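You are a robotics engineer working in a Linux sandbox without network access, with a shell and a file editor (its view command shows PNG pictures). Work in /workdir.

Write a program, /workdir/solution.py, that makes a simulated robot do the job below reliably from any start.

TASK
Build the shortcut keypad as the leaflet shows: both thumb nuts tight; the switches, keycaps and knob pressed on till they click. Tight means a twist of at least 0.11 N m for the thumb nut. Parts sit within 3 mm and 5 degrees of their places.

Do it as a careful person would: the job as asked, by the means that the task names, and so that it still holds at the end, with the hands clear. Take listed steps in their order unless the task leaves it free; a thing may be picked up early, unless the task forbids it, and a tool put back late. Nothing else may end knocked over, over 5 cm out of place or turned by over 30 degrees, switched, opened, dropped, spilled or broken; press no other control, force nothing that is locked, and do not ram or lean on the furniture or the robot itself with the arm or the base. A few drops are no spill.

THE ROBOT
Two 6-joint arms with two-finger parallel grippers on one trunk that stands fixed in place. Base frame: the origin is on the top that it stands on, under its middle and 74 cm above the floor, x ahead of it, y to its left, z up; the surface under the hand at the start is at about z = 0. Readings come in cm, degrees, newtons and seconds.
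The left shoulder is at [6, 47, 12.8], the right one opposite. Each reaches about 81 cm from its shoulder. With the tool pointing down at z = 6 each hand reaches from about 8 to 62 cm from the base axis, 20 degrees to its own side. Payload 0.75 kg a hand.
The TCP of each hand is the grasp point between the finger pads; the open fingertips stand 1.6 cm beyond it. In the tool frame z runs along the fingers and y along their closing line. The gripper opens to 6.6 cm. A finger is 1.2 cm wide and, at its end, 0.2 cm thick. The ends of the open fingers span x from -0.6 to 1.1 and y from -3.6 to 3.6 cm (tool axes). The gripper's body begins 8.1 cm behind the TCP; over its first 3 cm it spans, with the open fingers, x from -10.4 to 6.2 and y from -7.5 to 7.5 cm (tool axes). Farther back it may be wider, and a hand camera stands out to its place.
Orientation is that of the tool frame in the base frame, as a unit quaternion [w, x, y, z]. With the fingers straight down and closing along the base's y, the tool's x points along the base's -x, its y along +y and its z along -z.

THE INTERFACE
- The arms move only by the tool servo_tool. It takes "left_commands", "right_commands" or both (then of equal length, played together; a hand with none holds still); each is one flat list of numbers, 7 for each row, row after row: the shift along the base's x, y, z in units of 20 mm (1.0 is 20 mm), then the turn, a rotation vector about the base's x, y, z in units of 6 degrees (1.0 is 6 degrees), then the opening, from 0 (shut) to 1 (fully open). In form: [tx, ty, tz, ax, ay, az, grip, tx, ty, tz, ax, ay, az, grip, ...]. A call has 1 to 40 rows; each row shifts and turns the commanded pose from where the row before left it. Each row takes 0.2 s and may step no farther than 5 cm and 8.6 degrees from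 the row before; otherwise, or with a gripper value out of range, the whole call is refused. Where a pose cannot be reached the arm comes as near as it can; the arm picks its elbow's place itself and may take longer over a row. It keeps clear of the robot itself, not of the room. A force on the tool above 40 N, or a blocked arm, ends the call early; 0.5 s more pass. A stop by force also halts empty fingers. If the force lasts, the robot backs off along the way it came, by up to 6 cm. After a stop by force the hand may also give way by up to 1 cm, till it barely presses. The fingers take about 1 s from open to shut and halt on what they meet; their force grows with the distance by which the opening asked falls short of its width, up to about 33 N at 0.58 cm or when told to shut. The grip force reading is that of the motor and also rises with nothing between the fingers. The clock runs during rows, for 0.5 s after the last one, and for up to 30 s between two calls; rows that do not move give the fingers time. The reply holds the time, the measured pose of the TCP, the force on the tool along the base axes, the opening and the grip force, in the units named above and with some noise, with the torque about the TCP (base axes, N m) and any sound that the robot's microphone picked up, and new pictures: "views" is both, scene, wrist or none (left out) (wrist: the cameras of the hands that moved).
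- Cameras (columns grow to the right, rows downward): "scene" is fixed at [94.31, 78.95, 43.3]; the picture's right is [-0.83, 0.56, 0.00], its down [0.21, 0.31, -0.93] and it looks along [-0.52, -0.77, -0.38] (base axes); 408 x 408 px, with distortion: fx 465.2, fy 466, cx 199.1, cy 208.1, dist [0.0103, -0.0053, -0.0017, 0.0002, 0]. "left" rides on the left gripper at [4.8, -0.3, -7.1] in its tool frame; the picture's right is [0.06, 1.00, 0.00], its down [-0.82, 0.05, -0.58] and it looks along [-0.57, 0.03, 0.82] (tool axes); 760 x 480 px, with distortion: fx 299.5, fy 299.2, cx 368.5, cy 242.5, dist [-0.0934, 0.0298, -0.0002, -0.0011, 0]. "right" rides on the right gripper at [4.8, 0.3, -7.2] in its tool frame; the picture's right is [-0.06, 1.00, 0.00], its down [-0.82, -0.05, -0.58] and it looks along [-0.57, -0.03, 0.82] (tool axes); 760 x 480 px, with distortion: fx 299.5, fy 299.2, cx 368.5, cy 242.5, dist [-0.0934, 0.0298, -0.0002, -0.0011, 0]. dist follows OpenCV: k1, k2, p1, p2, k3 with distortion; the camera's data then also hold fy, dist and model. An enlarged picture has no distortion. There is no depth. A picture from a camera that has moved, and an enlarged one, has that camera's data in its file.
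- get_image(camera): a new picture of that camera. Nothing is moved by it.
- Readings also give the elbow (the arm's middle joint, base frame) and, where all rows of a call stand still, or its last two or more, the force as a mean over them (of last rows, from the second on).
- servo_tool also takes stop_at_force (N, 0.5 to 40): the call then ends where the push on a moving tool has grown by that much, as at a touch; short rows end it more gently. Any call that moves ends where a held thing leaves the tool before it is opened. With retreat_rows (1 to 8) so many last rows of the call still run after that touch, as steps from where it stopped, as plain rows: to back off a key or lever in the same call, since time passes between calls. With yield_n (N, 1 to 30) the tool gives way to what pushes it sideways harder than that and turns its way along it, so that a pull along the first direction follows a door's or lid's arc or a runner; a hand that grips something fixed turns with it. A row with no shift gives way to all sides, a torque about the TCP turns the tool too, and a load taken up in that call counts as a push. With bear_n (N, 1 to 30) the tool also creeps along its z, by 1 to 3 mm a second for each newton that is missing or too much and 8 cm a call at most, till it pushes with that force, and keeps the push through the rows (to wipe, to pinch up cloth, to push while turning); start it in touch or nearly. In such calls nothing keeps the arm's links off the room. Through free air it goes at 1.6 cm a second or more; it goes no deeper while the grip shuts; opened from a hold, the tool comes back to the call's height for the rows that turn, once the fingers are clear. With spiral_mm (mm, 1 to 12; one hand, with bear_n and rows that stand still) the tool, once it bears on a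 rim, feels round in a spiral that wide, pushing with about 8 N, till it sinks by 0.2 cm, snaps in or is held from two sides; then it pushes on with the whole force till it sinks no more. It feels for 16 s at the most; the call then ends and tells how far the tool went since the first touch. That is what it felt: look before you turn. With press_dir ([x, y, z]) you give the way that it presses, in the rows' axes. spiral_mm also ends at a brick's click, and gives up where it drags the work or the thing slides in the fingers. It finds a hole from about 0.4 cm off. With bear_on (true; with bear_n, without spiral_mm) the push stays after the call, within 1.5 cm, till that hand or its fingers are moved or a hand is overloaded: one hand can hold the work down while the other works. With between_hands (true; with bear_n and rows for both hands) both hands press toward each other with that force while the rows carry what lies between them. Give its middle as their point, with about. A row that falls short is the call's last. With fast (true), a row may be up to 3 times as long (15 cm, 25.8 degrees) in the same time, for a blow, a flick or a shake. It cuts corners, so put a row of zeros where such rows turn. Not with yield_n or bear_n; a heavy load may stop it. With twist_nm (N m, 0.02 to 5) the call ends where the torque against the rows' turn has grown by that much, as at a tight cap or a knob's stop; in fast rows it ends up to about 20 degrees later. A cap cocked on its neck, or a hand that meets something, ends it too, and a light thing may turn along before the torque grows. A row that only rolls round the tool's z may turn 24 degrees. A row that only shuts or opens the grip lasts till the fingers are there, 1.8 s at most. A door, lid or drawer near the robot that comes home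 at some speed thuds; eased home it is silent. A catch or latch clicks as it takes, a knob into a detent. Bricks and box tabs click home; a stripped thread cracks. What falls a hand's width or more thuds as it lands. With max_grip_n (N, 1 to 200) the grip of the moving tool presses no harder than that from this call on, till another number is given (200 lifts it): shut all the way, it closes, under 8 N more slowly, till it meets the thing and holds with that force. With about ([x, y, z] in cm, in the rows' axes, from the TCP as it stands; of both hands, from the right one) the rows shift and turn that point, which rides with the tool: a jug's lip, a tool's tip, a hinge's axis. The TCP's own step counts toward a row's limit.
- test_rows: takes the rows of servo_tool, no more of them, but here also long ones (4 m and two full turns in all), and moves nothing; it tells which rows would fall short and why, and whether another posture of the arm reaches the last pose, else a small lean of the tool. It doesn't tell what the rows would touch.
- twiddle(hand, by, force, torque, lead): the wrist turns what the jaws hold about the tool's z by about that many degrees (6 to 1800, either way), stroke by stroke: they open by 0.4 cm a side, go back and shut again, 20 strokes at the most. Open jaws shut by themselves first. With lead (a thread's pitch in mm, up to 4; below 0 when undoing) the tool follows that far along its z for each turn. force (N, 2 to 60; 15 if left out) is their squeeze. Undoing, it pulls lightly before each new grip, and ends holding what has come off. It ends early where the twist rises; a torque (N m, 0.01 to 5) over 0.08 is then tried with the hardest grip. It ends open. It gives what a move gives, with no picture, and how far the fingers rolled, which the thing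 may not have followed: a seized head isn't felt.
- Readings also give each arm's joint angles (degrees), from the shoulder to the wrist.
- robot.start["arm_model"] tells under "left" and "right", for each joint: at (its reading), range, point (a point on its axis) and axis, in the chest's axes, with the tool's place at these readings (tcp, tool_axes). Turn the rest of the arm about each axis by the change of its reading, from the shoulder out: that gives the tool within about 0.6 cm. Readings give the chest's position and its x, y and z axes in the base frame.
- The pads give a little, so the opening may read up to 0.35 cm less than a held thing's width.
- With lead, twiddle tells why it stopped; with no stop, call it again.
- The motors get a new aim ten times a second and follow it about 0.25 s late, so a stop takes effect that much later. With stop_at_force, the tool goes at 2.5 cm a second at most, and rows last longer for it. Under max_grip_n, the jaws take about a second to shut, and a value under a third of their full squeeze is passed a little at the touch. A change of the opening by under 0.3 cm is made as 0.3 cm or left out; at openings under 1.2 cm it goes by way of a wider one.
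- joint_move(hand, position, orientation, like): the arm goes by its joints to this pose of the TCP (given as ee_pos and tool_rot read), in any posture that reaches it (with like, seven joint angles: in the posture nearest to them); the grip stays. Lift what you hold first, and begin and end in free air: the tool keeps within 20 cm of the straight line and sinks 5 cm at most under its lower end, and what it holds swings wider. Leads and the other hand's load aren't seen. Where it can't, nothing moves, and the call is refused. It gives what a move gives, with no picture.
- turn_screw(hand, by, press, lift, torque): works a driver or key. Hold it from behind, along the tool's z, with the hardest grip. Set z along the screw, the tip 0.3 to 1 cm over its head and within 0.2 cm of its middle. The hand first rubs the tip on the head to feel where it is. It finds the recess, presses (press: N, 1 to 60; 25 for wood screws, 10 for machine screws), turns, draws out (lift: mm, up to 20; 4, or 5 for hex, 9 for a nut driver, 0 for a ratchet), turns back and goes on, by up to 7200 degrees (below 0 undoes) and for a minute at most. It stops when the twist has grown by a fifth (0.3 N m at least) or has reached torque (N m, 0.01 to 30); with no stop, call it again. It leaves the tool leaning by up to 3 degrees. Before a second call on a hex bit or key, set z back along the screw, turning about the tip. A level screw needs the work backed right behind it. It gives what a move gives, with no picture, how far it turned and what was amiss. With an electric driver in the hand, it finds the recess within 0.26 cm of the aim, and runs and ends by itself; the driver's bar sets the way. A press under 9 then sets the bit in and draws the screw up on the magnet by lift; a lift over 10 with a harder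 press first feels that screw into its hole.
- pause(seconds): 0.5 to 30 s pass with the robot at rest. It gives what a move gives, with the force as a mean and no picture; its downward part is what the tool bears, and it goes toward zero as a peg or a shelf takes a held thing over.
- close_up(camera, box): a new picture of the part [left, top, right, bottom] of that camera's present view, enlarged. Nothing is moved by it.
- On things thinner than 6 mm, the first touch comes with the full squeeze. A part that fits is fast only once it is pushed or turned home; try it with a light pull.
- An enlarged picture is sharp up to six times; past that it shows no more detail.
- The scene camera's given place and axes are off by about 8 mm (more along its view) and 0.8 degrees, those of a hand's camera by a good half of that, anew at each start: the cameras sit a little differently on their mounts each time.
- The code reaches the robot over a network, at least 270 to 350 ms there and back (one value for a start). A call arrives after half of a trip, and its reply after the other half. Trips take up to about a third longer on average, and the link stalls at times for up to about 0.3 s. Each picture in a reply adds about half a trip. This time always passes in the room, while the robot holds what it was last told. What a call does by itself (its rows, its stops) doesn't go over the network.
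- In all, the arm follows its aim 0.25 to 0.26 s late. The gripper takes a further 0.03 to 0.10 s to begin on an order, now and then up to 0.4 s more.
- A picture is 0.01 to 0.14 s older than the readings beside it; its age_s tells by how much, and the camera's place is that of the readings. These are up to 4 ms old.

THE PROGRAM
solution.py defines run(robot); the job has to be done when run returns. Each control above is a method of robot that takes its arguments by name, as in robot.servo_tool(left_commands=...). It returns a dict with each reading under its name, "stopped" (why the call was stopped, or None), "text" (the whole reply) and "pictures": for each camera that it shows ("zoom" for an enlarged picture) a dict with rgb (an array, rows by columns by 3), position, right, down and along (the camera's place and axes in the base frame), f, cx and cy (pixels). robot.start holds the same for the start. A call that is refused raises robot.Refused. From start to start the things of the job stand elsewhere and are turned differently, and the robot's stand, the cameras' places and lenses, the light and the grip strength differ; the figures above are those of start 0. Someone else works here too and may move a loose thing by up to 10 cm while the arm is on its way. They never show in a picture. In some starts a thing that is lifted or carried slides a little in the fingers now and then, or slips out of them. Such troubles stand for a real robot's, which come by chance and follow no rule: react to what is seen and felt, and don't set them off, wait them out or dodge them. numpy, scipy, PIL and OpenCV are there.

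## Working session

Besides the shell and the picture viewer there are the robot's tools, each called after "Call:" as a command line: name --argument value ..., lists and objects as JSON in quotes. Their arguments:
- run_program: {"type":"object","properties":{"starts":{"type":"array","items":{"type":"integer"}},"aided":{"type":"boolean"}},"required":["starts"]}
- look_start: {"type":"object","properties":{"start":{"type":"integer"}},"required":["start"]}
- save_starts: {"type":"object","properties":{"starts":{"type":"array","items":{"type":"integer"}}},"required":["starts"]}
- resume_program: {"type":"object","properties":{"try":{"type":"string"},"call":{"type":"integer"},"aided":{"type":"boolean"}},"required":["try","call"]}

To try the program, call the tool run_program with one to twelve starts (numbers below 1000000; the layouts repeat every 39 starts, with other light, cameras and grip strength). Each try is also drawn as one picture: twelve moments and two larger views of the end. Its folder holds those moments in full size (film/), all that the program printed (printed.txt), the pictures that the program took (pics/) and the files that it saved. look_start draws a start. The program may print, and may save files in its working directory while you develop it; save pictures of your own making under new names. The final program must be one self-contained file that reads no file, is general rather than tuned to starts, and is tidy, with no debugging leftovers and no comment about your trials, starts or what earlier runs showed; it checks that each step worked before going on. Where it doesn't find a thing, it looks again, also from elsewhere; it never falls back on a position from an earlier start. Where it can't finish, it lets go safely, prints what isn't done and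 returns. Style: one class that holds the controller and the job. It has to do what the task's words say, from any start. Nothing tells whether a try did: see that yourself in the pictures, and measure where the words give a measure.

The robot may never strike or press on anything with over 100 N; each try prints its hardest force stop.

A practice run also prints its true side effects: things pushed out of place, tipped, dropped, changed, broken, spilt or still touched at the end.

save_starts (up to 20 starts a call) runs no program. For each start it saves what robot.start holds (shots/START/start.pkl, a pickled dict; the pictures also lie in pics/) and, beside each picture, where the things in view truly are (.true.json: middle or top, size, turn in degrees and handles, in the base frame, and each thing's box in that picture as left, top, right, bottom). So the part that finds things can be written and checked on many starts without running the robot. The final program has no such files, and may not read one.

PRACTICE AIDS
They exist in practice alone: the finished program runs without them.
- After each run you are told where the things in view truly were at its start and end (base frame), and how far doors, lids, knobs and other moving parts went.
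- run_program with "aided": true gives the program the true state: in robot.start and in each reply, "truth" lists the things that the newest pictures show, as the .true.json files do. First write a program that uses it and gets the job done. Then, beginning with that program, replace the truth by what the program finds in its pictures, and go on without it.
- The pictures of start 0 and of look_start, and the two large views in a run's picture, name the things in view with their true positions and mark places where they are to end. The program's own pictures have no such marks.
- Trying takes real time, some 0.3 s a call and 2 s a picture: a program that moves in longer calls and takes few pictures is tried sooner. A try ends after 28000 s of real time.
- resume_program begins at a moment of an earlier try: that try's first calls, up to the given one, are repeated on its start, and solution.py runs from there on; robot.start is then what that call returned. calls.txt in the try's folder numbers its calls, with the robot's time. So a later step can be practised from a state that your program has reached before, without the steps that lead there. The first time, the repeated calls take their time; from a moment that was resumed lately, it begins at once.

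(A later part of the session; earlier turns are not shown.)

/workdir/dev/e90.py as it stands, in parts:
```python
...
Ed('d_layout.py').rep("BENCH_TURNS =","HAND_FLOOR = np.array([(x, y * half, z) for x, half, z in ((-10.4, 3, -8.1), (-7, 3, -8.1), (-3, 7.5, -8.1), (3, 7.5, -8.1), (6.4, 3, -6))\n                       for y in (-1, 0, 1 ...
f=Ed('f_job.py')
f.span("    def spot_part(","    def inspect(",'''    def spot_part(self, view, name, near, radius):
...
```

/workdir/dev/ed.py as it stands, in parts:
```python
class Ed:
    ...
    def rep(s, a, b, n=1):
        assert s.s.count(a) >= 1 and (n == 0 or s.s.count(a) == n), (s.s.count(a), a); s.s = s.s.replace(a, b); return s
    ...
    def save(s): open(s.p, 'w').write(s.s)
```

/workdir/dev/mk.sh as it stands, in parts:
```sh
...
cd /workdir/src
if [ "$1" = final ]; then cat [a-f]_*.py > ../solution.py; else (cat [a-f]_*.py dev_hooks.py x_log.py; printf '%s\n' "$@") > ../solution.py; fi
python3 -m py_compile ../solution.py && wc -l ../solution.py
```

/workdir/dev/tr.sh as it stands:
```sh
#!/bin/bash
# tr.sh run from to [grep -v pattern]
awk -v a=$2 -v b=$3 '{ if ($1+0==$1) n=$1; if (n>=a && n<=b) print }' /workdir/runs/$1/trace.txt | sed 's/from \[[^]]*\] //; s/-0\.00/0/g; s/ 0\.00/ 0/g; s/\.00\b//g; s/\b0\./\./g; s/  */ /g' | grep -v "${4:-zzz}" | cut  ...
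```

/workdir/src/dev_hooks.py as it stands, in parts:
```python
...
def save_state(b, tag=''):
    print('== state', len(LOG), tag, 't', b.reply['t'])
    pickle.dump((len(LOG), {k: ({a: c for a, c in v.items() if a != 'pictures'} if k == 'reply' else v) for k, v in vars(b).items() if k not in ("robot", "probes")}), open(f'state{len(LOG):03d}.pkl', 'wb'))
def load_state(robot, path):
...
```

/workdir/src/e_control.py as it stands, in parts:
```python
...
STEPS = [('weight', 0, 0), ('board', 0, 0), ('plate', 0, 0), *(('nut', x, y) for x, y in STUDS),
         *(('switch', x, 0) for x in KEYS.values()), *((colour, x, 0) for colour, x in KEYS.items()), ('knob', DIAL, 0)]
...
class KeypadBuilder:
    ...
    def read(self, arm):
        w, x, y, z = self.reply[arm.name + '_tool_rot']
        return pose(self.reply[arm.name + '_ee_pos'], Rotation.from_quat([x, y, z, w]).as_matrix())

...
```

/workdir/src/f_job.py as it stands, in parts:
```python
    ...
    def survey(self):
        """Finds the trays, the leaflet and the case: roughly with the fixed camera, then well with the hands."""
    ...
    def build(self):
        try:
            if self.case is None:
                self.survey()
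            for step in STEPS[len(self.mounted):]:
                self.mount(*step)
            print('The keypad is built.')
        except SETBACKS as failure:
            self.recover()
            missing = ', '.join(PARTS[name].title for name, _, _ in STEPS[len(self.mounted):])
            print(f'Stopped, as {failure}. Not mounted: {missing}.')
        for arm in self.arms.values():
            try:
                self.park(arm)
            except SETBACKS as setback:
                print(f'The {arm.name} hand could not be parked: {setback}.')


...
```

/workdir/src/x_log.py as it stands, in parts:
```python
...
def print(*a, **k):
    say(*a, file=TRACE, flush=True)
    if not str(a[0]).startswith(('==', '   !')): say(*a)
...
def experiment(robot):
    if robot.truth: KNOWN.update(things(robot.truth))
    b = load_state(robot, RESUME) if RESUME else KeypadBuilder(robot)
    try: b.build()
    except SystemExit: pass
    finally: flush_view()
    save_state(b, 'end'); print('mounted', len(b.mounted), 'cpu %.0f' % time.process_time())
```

```bash
cd /workdir; W=200 dev/tr.sh 036_start39 134 141 | grep "\. fit\|\. level\|held"; python3 dev/t42.py 036_start39 plate 2>&1 | tail -30;  W=200 dev/tr.sh 036_start39 222 268 | grep -v "> st"
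```

```text
 135 301.1 . held plate True share .93 n 282 moved [-.02 0 .01 .04 -.10 -.02] at [42.83 4.78 5 -.37 .19 87.33] true [43.3, 4.1, 4.9] 87.0 2 d [-.47 .68]
 135 301.1 . fit case+board [38.98 5.15 .28 .92 -.22 86.59] share .64 n 123 true [39.4, 4.4, 1.6] 86.0 0 d [-.42 .75]
 135 301.1 . level [38.96 5.06 0 0 0 86.59] twist [4.73 -1.33 2.58] lift .59
 137 304.8 . held plate True share .91 n 276 moved [0 0 0 .05 -.02 .01] at [42.97 4.80 3.07 .13 .18 86.73] true [43.5, 4.0, 3.3] 85.0 1 d [-.53 .80]
 137 304.8 . fit case+board [38.84 5.13 .03 .01 .02 87.39] share .61 n 129 true [39.4, 4.4, 1.6] 86.0 0 d [-.56 .73]
 137 304.8 . level [38.84 5.13 0 0 0 87.39] twist [4.71 -1.33 2.58] lift .55
 139 311.0 . held plate True share .81 n 246 moved [0 -.01 0 -.17 -.01 0] at [34.76 5.23 3.68 .06 -.10 87.45] true [35.4, 4.5, 3.7] 85.0 1 d [-.64 .73]
 139 311.0 . fit case+board [39.05 4.89 -.35 1.15 -.05 87.42] share .75 n 120 true [39.4, 4.4, 1.6] 86.0 0 d [-.35 .49]
 139 311.0 . level [39.04 4.79 0 0 0 87.42] twist [4.22 -.29 2.54] lift .92
 141 316.5 . held plate True share .91 n 277 moved [0 0 0 .03 .01 -.01] at [38.99 4.97 4.50 -.04 -.01 87.45] true [39.6, 4.2, 4.3] 86.0 0 d [-.61 .77]
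39 148 r -2 z  3.68 Fz 11.3  | d -0.18 -0.31 zc 3.5 tilt 1 | d  0.02 -0.30 zc 3.5 tilt 1
39 152 r -2 z  3.62 Fz 13.1  | d -0.18 -0.31 zc 3.5 tilt 0 | d  0.03 -0.40 zc 3.5 tilt 1
39 157 r -2 z  3.62 Fz 13.6  | d  0.01 -0.20 zc 3.5 tilt 0 | d  0.23 -0.39 zc 3.5 tilt 1
39 161 r -2 z  3.62 Fz 11.8  | d -0.38 -0.33 zc 3.5 tilt 1 | d -0.06 -0.51 zc 3.5 tilt 1
39 166 r -2 z  3.60 Fz 11.9  | d -0.29 -0.22 zc 3.5 tilt 1 | d  0.03 -0.40 zc 3.5 tilt 1
39 170 r -2 z  3.59 Fz 12.2  | d -0.26 -0.52 zc 3.6 tilt 1 | d  0.04 -0.60 zc 3.5 tilt 1
39 175 r -2 z  3.55 Fz 11.9  | d -0.38 -0.33 zc 3.5 tilt 1 | d -0.16 -0.51 zc 3.5 tilt 1
39 182 r -2 z  3.57 Fz 11.7  | d -0.16 -0.51 zc 3.6 tilt 1 | d  0.04 -0.60 zc 3.5 tilt 1
39 188 r -2 z  3.56 Fz 11.5  | d  0.03 -0.40 zc 3.5 tilt 1 | d  0.13 -0.49 zc 3.5 tilt 1
39 194 r -2 z  3.50 Fz 12.5  | d -0.47 -0.43 zc 3.6 tilt 1 | d -0.36 -0.53 zc 3.4 tilt 2
39 199 r -2 z  3.58 Fz 11.4  | d -0.14 -0.91 zc 3.6 tilt 1 | d -0.03 -1.00 zc 3.6 tilt 2
39 207 r -2 z  3.51 Fz 11.7  | d -0.27 -0.42 zc 3.5 tilt 1 | d -0.06 -0.51 zc 3.5 tilt 1
39 216 r -2 z  3.54 Fz 11.2  | d -0.44 -0.83 zc 3.6 tilt 1 | d -0.22 -1.12 zc 3.5 tilt 2
39 221 r -2 z  3.59 Fz 10.6  | d -0.14 -0.91 zc 3.5 tilt 1 | d  0.06 -0.90 zc 3.5 tilt 2
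39 226 r -2 z  3.59 Fz 10.7  | d -0.46 -0.53 zc 3.6 tilt 2 | d -0.25 -0.72 zc 3.6 tilt 2
39 232 r -2 z  3.53 Fz 9.8  | d -0.33 -1.03 zc 3.6 tilt 2 | d -0.22 -1.22 zc 3.5 tilt 2
39 264 r -2 z  2.87 Fz 3.3  | d  0.11 -0.09 zc 4.1 tilt 1 | d  0.00  0.00 zc 3.2 tilt 1
 222 467.1 > mv r [38.99 4.14 4.80 37.01 -2.36 -92.77] err [-.17 -.10 -.09 -.01 -.01 .04] F [-1.0, -.1, -.6] sp 7.5 load z 4.11
 223 467.1 . held plate True share .86 n 250 moved [0 0 0 .11 .48 -.01] at [38.87 5.08 4.12 -.49 .12 87.43] true [40.1, 4.2, 4.1] 84.0 1 d [-1.23 .88]
 226 474.0 > mv r [38.65 3.83 3.13 37.49 -2.47 -92.73] err [.12 .15 1.02 .96 -.21 -.30] F [.1, .0, 10.7] sp 5.8 load z 3.59
 227 476.1 > mv r [38.65 3.83 4.78 37.49 -2.47 -92.73] err [-.04 -.15 -.26 -.41 .04 0] F [3.1, 2.9, -1.1] sp 7.0 load z 3.93
 228 476.1 . held plate True share .88 n 256 moved [0 0 .01 -.02 .49 -.02] at [38.67 4.72 3.94 -.91 .04 87.39] true [39.9, 3.8, 3.9] 84.0 2 d [-1.23 .92]
 232 485.2 > mv r [39.11 3.80 3.12 37.99 -2.46 -92.73] err [.10 .23 .96 .82 -.25 -.25] F [-1.0, -1.3, 9.8] sp 6.4 load z 3.53
 233 487.5 > mv r [39.11 3.80 4.77 37.99 -2.46 -92.73] err [.12 -.08 -.20 -.11 -.03 -.14] F [.9, .8, -1.8] sp 7.6 load z 4
 234 487.5 . held plate True share .87 n 254 moved [0 0 0 .01 -.06 .02] at [39.29 4.77 4 -.05 -.02 87.29] true [40.6, 3.9, 4.0] 84.0 1 d [-1.31 .87]
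Setback with the switch plate: the switch plate does not go onto its seat.
 234 487.5 recover
 234 487.5 set_down right [42.62 -20.65 1.20 0 0 106.10]
 235 494.5 > mv r [42.90 -21.66 2.47 36.73 9.81 -74.05] err [.02 -.20 .07 -.04 -.03 -.16] F [1.3, .5, -2.0] sp 16.7 load z 1.97
 237 498.6 > mv r [42.90 -21.66 1.62 36.73 9.81 -74.05] err [.11 .06 .10 .28 .06 -.24] F [.9, .2, 5.6] sp 16.8 load z 1.16
 237 498.6 release right 4
 239 502.5 > mv r [43.05 -21.59 5.75 37.25 9.59 -74.80] err [.13 .06 .57 .19 -.50 .23] F [-5.3, -1.6, -1.0] sp 16.1
 240 504.9 > mv r [43.18 -21.53 10 37.38 9.32 -74.38] err [.05 .04 .18 .09 -.10 -.39] F [3.3, 1.0, -.1] sp 15.1
 240 504.9 bring_case 0
 240 504.9 lay_in plate
 240 504.9 find_part right plate
 241 508.5 > mv r [42.62 -18.51 16.39 20 0 -90] err [-.06 -.01 -.21 -.08 .62 .28] F [-1.0, -2.0, -2.2] sp 11.3
 242 508.5 . fit plate [43.54 -21.18 1.43 -1.38 -.09 101.74] share 1 n 214 true [43.8, -21.0, 1.5] 101.0 0 d [-.26 -.18]
 242 508.5 . fit plate [41.95 -13.97 .43 -.22 -.07 102.98] share .28 n 55 true [43.8, -21.0, 1.5] 101.0 0 d [-1.85 7.03]
 242 508.5 . fit plate [43.05 -19.02 .39 -.20 -.26 102.79] share .39 n 84 true [43.8, -21.0, 1.5] 101.0 0 d [-.75 1.98]
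 242 508.5 . fit plate [40.02 -19.66 .08 -.02 -.06 103.24] share .34 n 71 true [43.8, -21.0, 1.5] 101.0 0 d [-3.78 1.34]
 242 508.5 spot_part view plate [42.62 -20.65 .20] 22 -> [43.54 -21.22 1.20 0 0 101.74]
 242 508.5 choose_grasp right plate [43.54 -21.22 1.20 0 0 101.74] ([42.94 4.78 5.50 0 0 87.40],[34.95 5.14 5.50 0 0 87.40]) -> ([43.54 -21.22 1.20 0 0 101.74],[-.98 0 .91 0 -25 180])
 242 508.5 pick right plate [43.54 -21.22 1.20 0 0 101.74] [-.98 0 .91 0 -25 180]
 243 514.8 > mv r [43.74 -22.18 7.11 24.48 5.09 -78.26] err [.01 .05 0 0 -.05 .15] F [-3.8, -1.4, -1.8] sp 14.8
 244 514.8 . fit plate [43 -21.01 1.18 -1.73 1.03 103.67] share 1 n 288 true [43.8, -21.0, 1.5] 101.0 0 d [-.80 -.01]
 244 514.8 . level [43.11 -20.84 1.20 0 0 103.67] twist [5.06 -2.12 2.61] lift .92
 244 514.8 . fit plate [43.10 -20.83 1.20 -.07 .16 103.67] share 1 n 288 true [43.8, -21.0, 1.5] 101.0 0 d [-.70 .17]
 245 517.7 > mv r [43.34 -21.78 4.11 24.29 5.91 -76.33] err [.02 -.08 -.20 -.02 -.06 .07] F [3.7, 1.1, -.7] sp 15.4
 246 517.7 . fit plate [43.08 -20.84 1.22 -.17 .07 104.02] share 1 n 314 true [43.8, -21.0, 1.5] 101.0 0 d [-.72 .16]
 246 517.7 . level [43.08 -20.83 1.20 0 0 104.02] twist [5.16 -2.28 2.61] lift .89
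 246 517.7 . fit plate [43.08 -20.83 1.20 -.03 .06 104.02] share 1 n 314 true [43.8, -21.0, 1.5] 101.0 0 d [-.72 .17]
 248 522.4 > mv r [43.32 -21.78 2.11 24.25 6.06 -75.98] err [-.20 -.08 .13 -.13 .15 .14] F [-3.0, -1.6, 3.1] sp 15.8
 251 528.5 clasp plate 5.3 F [3.7, 1.7, .4]
 252 530.9 > mv r [43.32 -21.78 6.61 24.25 6.06 -75.98] err [.13 .11 .04 .06 -.03 .25] F [.5, .5, -1.9] sp 14.8 load z 5.72
 253 530.9 . held plate True share .95 n 297 moved [-.03 .01 .08 -.15 -.16 .37] at [43.19 -20.66 5.80 .22 .19 104.30] true [43.8, -20.8, 6.1] 101.0 1 d [-.61 .14]
 254 535.5 > mv r [42.89 3.74 6.36 24.75 -1.30 -92.59] err [-.07 -.09 -.13 -.14 .19 .03] F [1.1, .9, .1] sp 2.2 load z 5.37
 255 535.5 . held plate True share .92 n 287 moved [-.02 0 .01 -.01 -.11 -.01] at [42.86 4.67 5.38 -.04 .18 87.43] true [43.3, 3.9, 5.2] 87.0 2 d [-.44 .77]
 255 535.5 . fit case+board [39.02 5.29 .34 .94 -.08 86.79] share .90 n 149 true [39.5, 4.4, 1.6] 86.0 0 d [-.48 .89]
 255 535.5 . level [39.02 5.19 0 0 0 86.79] twist [4.69 -1.46 2.59] lift .58
 256 539.6 > mv r [42.95 3.95 4.35 24.63 -1.55 -93.20] err [-.01 0 -.41 -.26 .13 .17] F [3.2, 5.1, -1.2] sp 2.4 load z 3.09
 257 539.6 . held plate True share .93 n 291 moved [0 0 0 .06 -.02 0] at [42.99 4.97 3.09 -.24 .19 86.96] true [43.5, 4.2, 3.3] 86.0 1 d [-.51 .77]
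 257 539.6 . fit case+board [39.02 5.17 .16 .93 .30 86.45] share .79 n 150 true [39.5, 4.4, 1.6] 86.0 0 d [-.48 .77]
 257 539.6 . level [39.04 5.11 0 0 0 86.45] twist [3.91 -.87 2.57] lift .46
 258 545.9 > mv r [34.98 4.34 4.35 24.60 -1.75 -93.52] err [-.13 .14 .16 .23 .02 .19] F [1.2, 4.9, 1.2] sp 2.2 load z 3.66
 259 545.9 . held plate True share .80 n 249 moved [0 0 0 -.14 -.01 0] at [34.91 5.50 3.66 .24 -.12 86.64] true [35.6, 4.8, 3.8] 84.0 0 d [-.69 .70]
 259 545.9 . fit case+board [38.88 5.39 .09 -.28 .30 87.39] share .87 n 133 true [39.5, 4.4, 1.6] 86.0 0 d [-.62 .99]
 259 545.9 . level [38.90 5.41 0 0 0 87.39] twist [3.77 -1.25 2.59] lift .34
 260 551.6 > mv r [38.91 4.24 5.45 24.61 -1.41 -93.08] err [0 .05 -.32 -.32 -.22 .24] F [5.4, 8.1, .6] sp 4.4 load z 4.28
 261 551.6 . held plate True share .93 n 290 moved [0 0 0 -.03 0 .01] at [38.96 5.30 4.27 -.32 -.24 87.17] true [39.5, 4.6, 4.6] 86.0 1 d [-.54 .70]
 261 551.6 lower_on right [0 0 0 0 0 0] 8.60
 264 558.5 > mv r [38.92 4.24 3.40 24.62 -1.39 -93.10] err [-.10 -.06 .32 .18 -.17 -.08] F [-4.3, -2.8, 3.3] sp 4.8 load z 2.87
 265 560.8 > mv r [38.92 4.24 2.60 24.62 -1.39 -93.10] err [-.07 0 .20 -.24 .11 .50] F [-9.3, -11.6, .4] sp 4.9 load z 1.94
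 265 560.8 release right 5
 267 564.6 > mv r [38.97 4.35 7.83 24.71 -1.32 -93.04] err [.03 -.04 -.27 -.32 .23 -.27] F [2.5, 3.2, -.2] sp 3.8
 268 564.6 . fit case [38.88 4.68 .03 -.04 0 86.86] share .09 n 3 true [39.5, 4.5, 1.6] 85.0 0 d [-.62 .18]
 268 564.6 . fit plate [39.16 5.20 1.61 .30 -.81 86.58] share .99 n 283 true [39.5, 4.5, 2.0] 85.0 0 d [-.34 .70]
 268 564.6 is_seated right plate [0 0 0 0 0 0] 1.80 -> True
== state 268 before nut 3 t 564.6
 268 564.6 bring_case 1
 268 564.6 screw_on (8.60,.50)
 268 564.6 start_nut (8.60,.50) None
 268 564.6 find_part left nut
```

```bash
cd /workdir/dev; cat t41.py | head -30; python3 t41.py 036 | cut -c1-220
```

```text
import pickle,re,glob,sys,numpy as np
for p in sorted(glob.glob(f'/workdir/runs/{sys.argv[1]}*/')):
    L=pickle.load(open(p+'log.pkl','rb')); T=open(p+'trace.txt').read().split('\n')
    def th(n,name,near=None):
        r=L[n-1]
        if r is None: return None
        t=r[2].get('truth'); t=t['things'] if isinstance(t,dict) else t or []
        c=[x for x in t if name in x['name']]
        return c[0] if c else None
    cur=[]
    for l in T:
        if 'snug_up' in l: cur=[]; arm=l.split()[3]
        if '> roll' in l:
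            m=re.search(r'^ *(\d+) .*roll (\S+) (\S+) \[(.*?)\] twist (\S+) F \[(.*?)\]',l); n=int(m[1]); c=th(n,'keypad case')
            cur.append((float(m[2]),float(m[5]),float(m[6].split(',')[2]),c['yaw'] if c else np.nan))
        if re.search(r'is_seated \w+ nut .* 2.30 ',l):
            k=next((i for i,c in enumerate(cur) if c[1]>.1),0); k=max(min(k-1,len(cur)-5),0)
            print(p.split('/')[-2][9:],arm[0],' '.join('%d:%.2f/%.0fN/%.0f'%c for c in cur[k:]),l.split()[-1])
35 l 15:0.06/4N/105 15:0.15/8N/105 4:0.22/10N/105 4:0.23/10N/105 4:0.29/12N/105 True
35 l 15:0.21/12N/105 4:0.22/10N/105 4:0.26/8N/105 True
36 l 15:0.08/5N/88 15:0.14/4N/88 4:0.15/4N/88 4:0.21/2N/88 4:0.24/2N/88 4:0.30/2N/88 True
36 r 15:0.07/1N/89 15:0.02/4N/89 15:0.12/2N/89 15:0.21/4N/89 4:0.25/1N/89 True
37 l 15:0.03/3N/84 15:0.14/1N/84 4:0.19/4N/84 4:0.26/7N/84 4:0.30/7N/84 True
37 r 15:0.01/6N/84 15:0.05/4N/84 15:0.14/8N/84 4:0.24/5N/84 4:0.24/5N/84 True
38 l 15:0.03/4N/98 15:0.08/3N/98 15:0.21/0N/98 4:0.24/4N/98 4:0.28/2N/98 True
38 r 15:0.03/9N/98 15:0.10/8N/98 15:0.20/7N/98 4:0.04/11N/98 15:0.32/5N/98 True
39 l 15:0.06/4N/80 15:0.08/5N/80 15:0.09/4N/80 15:0.20/5N/80 4:0.27/5N/80 True
39 l 15:0.07/7N/96 15:0.07/8N/96 15:0.12/8N/96 15:0.13/8N/96 15:0.27/7N/96 True
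51 l 15:0.02/9N/101 15:0.04/4N/101 15:0.11/5N/101 15:0.24/4N/101 4:0.27/3N/101 True
51 r 15:0.05/2N/101 15:0.08/4N/101 15:0.13/2N/101 15:-0.01/5N/101 15:0.30/2N/101 True
79 l 15:0.03/4N/86 15:0.05/7N/86 15:0.20/4N/86 4:0.24/2N/86 4:0.30/3N/86 True
79 r 15:-0.01/6N/89 15:-0.01/6N/89 15:0.09/7N/89 15:0.19/5N/89 4:0.27/7N/89 True
86 l 15:0.04/4N/88 15:0.05/5N/88 15:0.10/7N/88 15:0.26/7N/88 4:0.34/6N/87 True
86 r 15:0.04/4N/87 15:0.25/6N/87 4:0.22/5N/87 True
89 l 15:0.01/5N/96 15:0.06/8N/96 15:0.18/4N/96 4:0.25/7N/96 4:0.31/11N/96 True
89 r 15:0.00/6N/96 15:0.04/4N/96 15:0.17/4N/96 4:0.22/3N/96 4:0.32/7N/96 True
95 l 15:0.04/3N/87 15:0.03/6N/87 15:0.10/7N/86 15:0.26/4N/86 4:0.26/4N/86 True
95 r 15:0.02/4N/86 15:0.10/4N/86 15:0.19/6N/84 4:0.25/2N/84 4:0.29/9N/84 True
97 l 15:0.08/3N/87 15:0.17/4N/87 4:0.18/4N/87 4:0.26/6N/87 4:0.28/3N/86 True
97 r 15:0.02/7N/85 15:0.23/7N/85 4:0.21/8N/85 4:0.34/8N/85 True
99 l 15:0.10/6N/91 15:0.14/1N/91 4:0.20/4N/91 4:0.24/3N/91 4:0.26/6N/91 True
99 r 15:0.03/5N/92 15:0.06/4N/92 15:0.16/6N/93 4:0.26/6N/93 4:0.24/6N/93 True
```

```bash
cd /workdir/dev; cat > t64.py <<'E'
import glob,re,cv2,numpy as np
ims=[];seen=set()
for p in sorted(glob.glob('/workdir/runs/03[1236]*/')):
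    run=p.split('/')[-2]; lay=int(run[9:])%39
    if lay in seen: continue
    m=re.search(r'^ *(\d+) .*find_leaflet',open(p+'trace.txt').read(),re.M)
    im=cv2.imread(p+'v%04d.jpg'%int(m[1]))
    if im is None: continue
    seen.add(lay); im=cv2.resize(im[::-1,::-1],(266,168),interpolation=cv2.INTER_AREA); cv2.putText(im,str(lay),(2,14),0,.5,(255,255,0),1); ims.append(im)
print(sorted(seen))
while len(ims)%7: ims.append(ims[0]*0)
cv2.imwrite('m.png',np.vstack([np.hstack(ims[i:i+7]) for i in range(0,len(ims),7)]))
E
python3 t64.py
```

```text
[0, 1, 2, 3, 4, 5, 6, 7, 8, 9, 10, 11, 12, 13, 14, 15, 16, 17, 18, 19, 20, 21, 22, 23, 24, 25, 26, 27, 28, 29, 30, 31, 32, 33, 34, 35, 36, 37, 38]
```

View /workdir/dev/m.png

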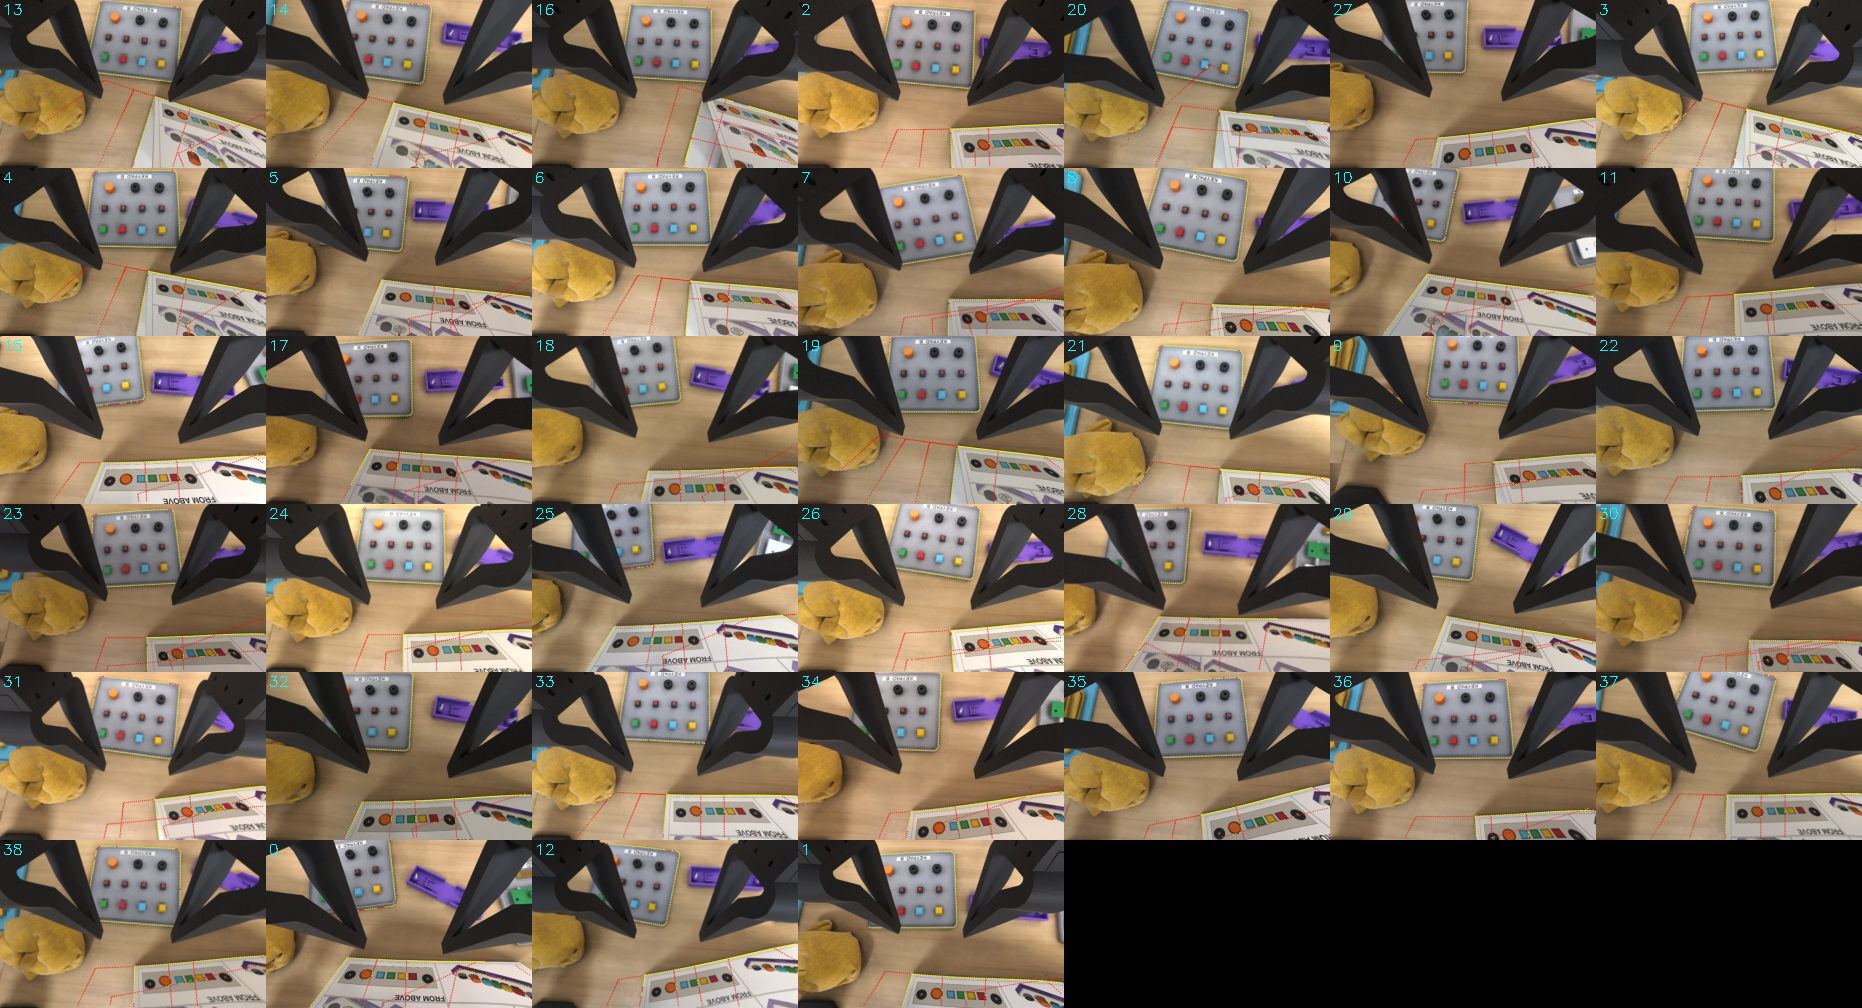

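```bash
cd /workdir/dev; cat > /tmp/e1.py <<'E'
import sys; sys.path.insert(0,'/workdir/dev')
from ed import Ed
Ed('f_job.py').rep("""            if self.case is None:
                self.survey()
            for step in STEPS[len(self.mounted):]:
""","""            self.survey()
            for step in STEPS:
""").save()
x=Ed('x_log.py').rep("""    try: b.build()
""","""    if RESUME: b.survey = lambda: None; done = list(b.mounted); m = b.mount; b.mount = lambda *s: None if s in done else m(*s)
    try: b.build()
""").save()
Ed('dev_hooks.py').rep('("robot", "probes")','("robot", "probes", "survey", "mount")').save()
E
python3 /tmp/e1.py; cd ..; dev/mk.sh
```

```text
1820 ../solution.py
```

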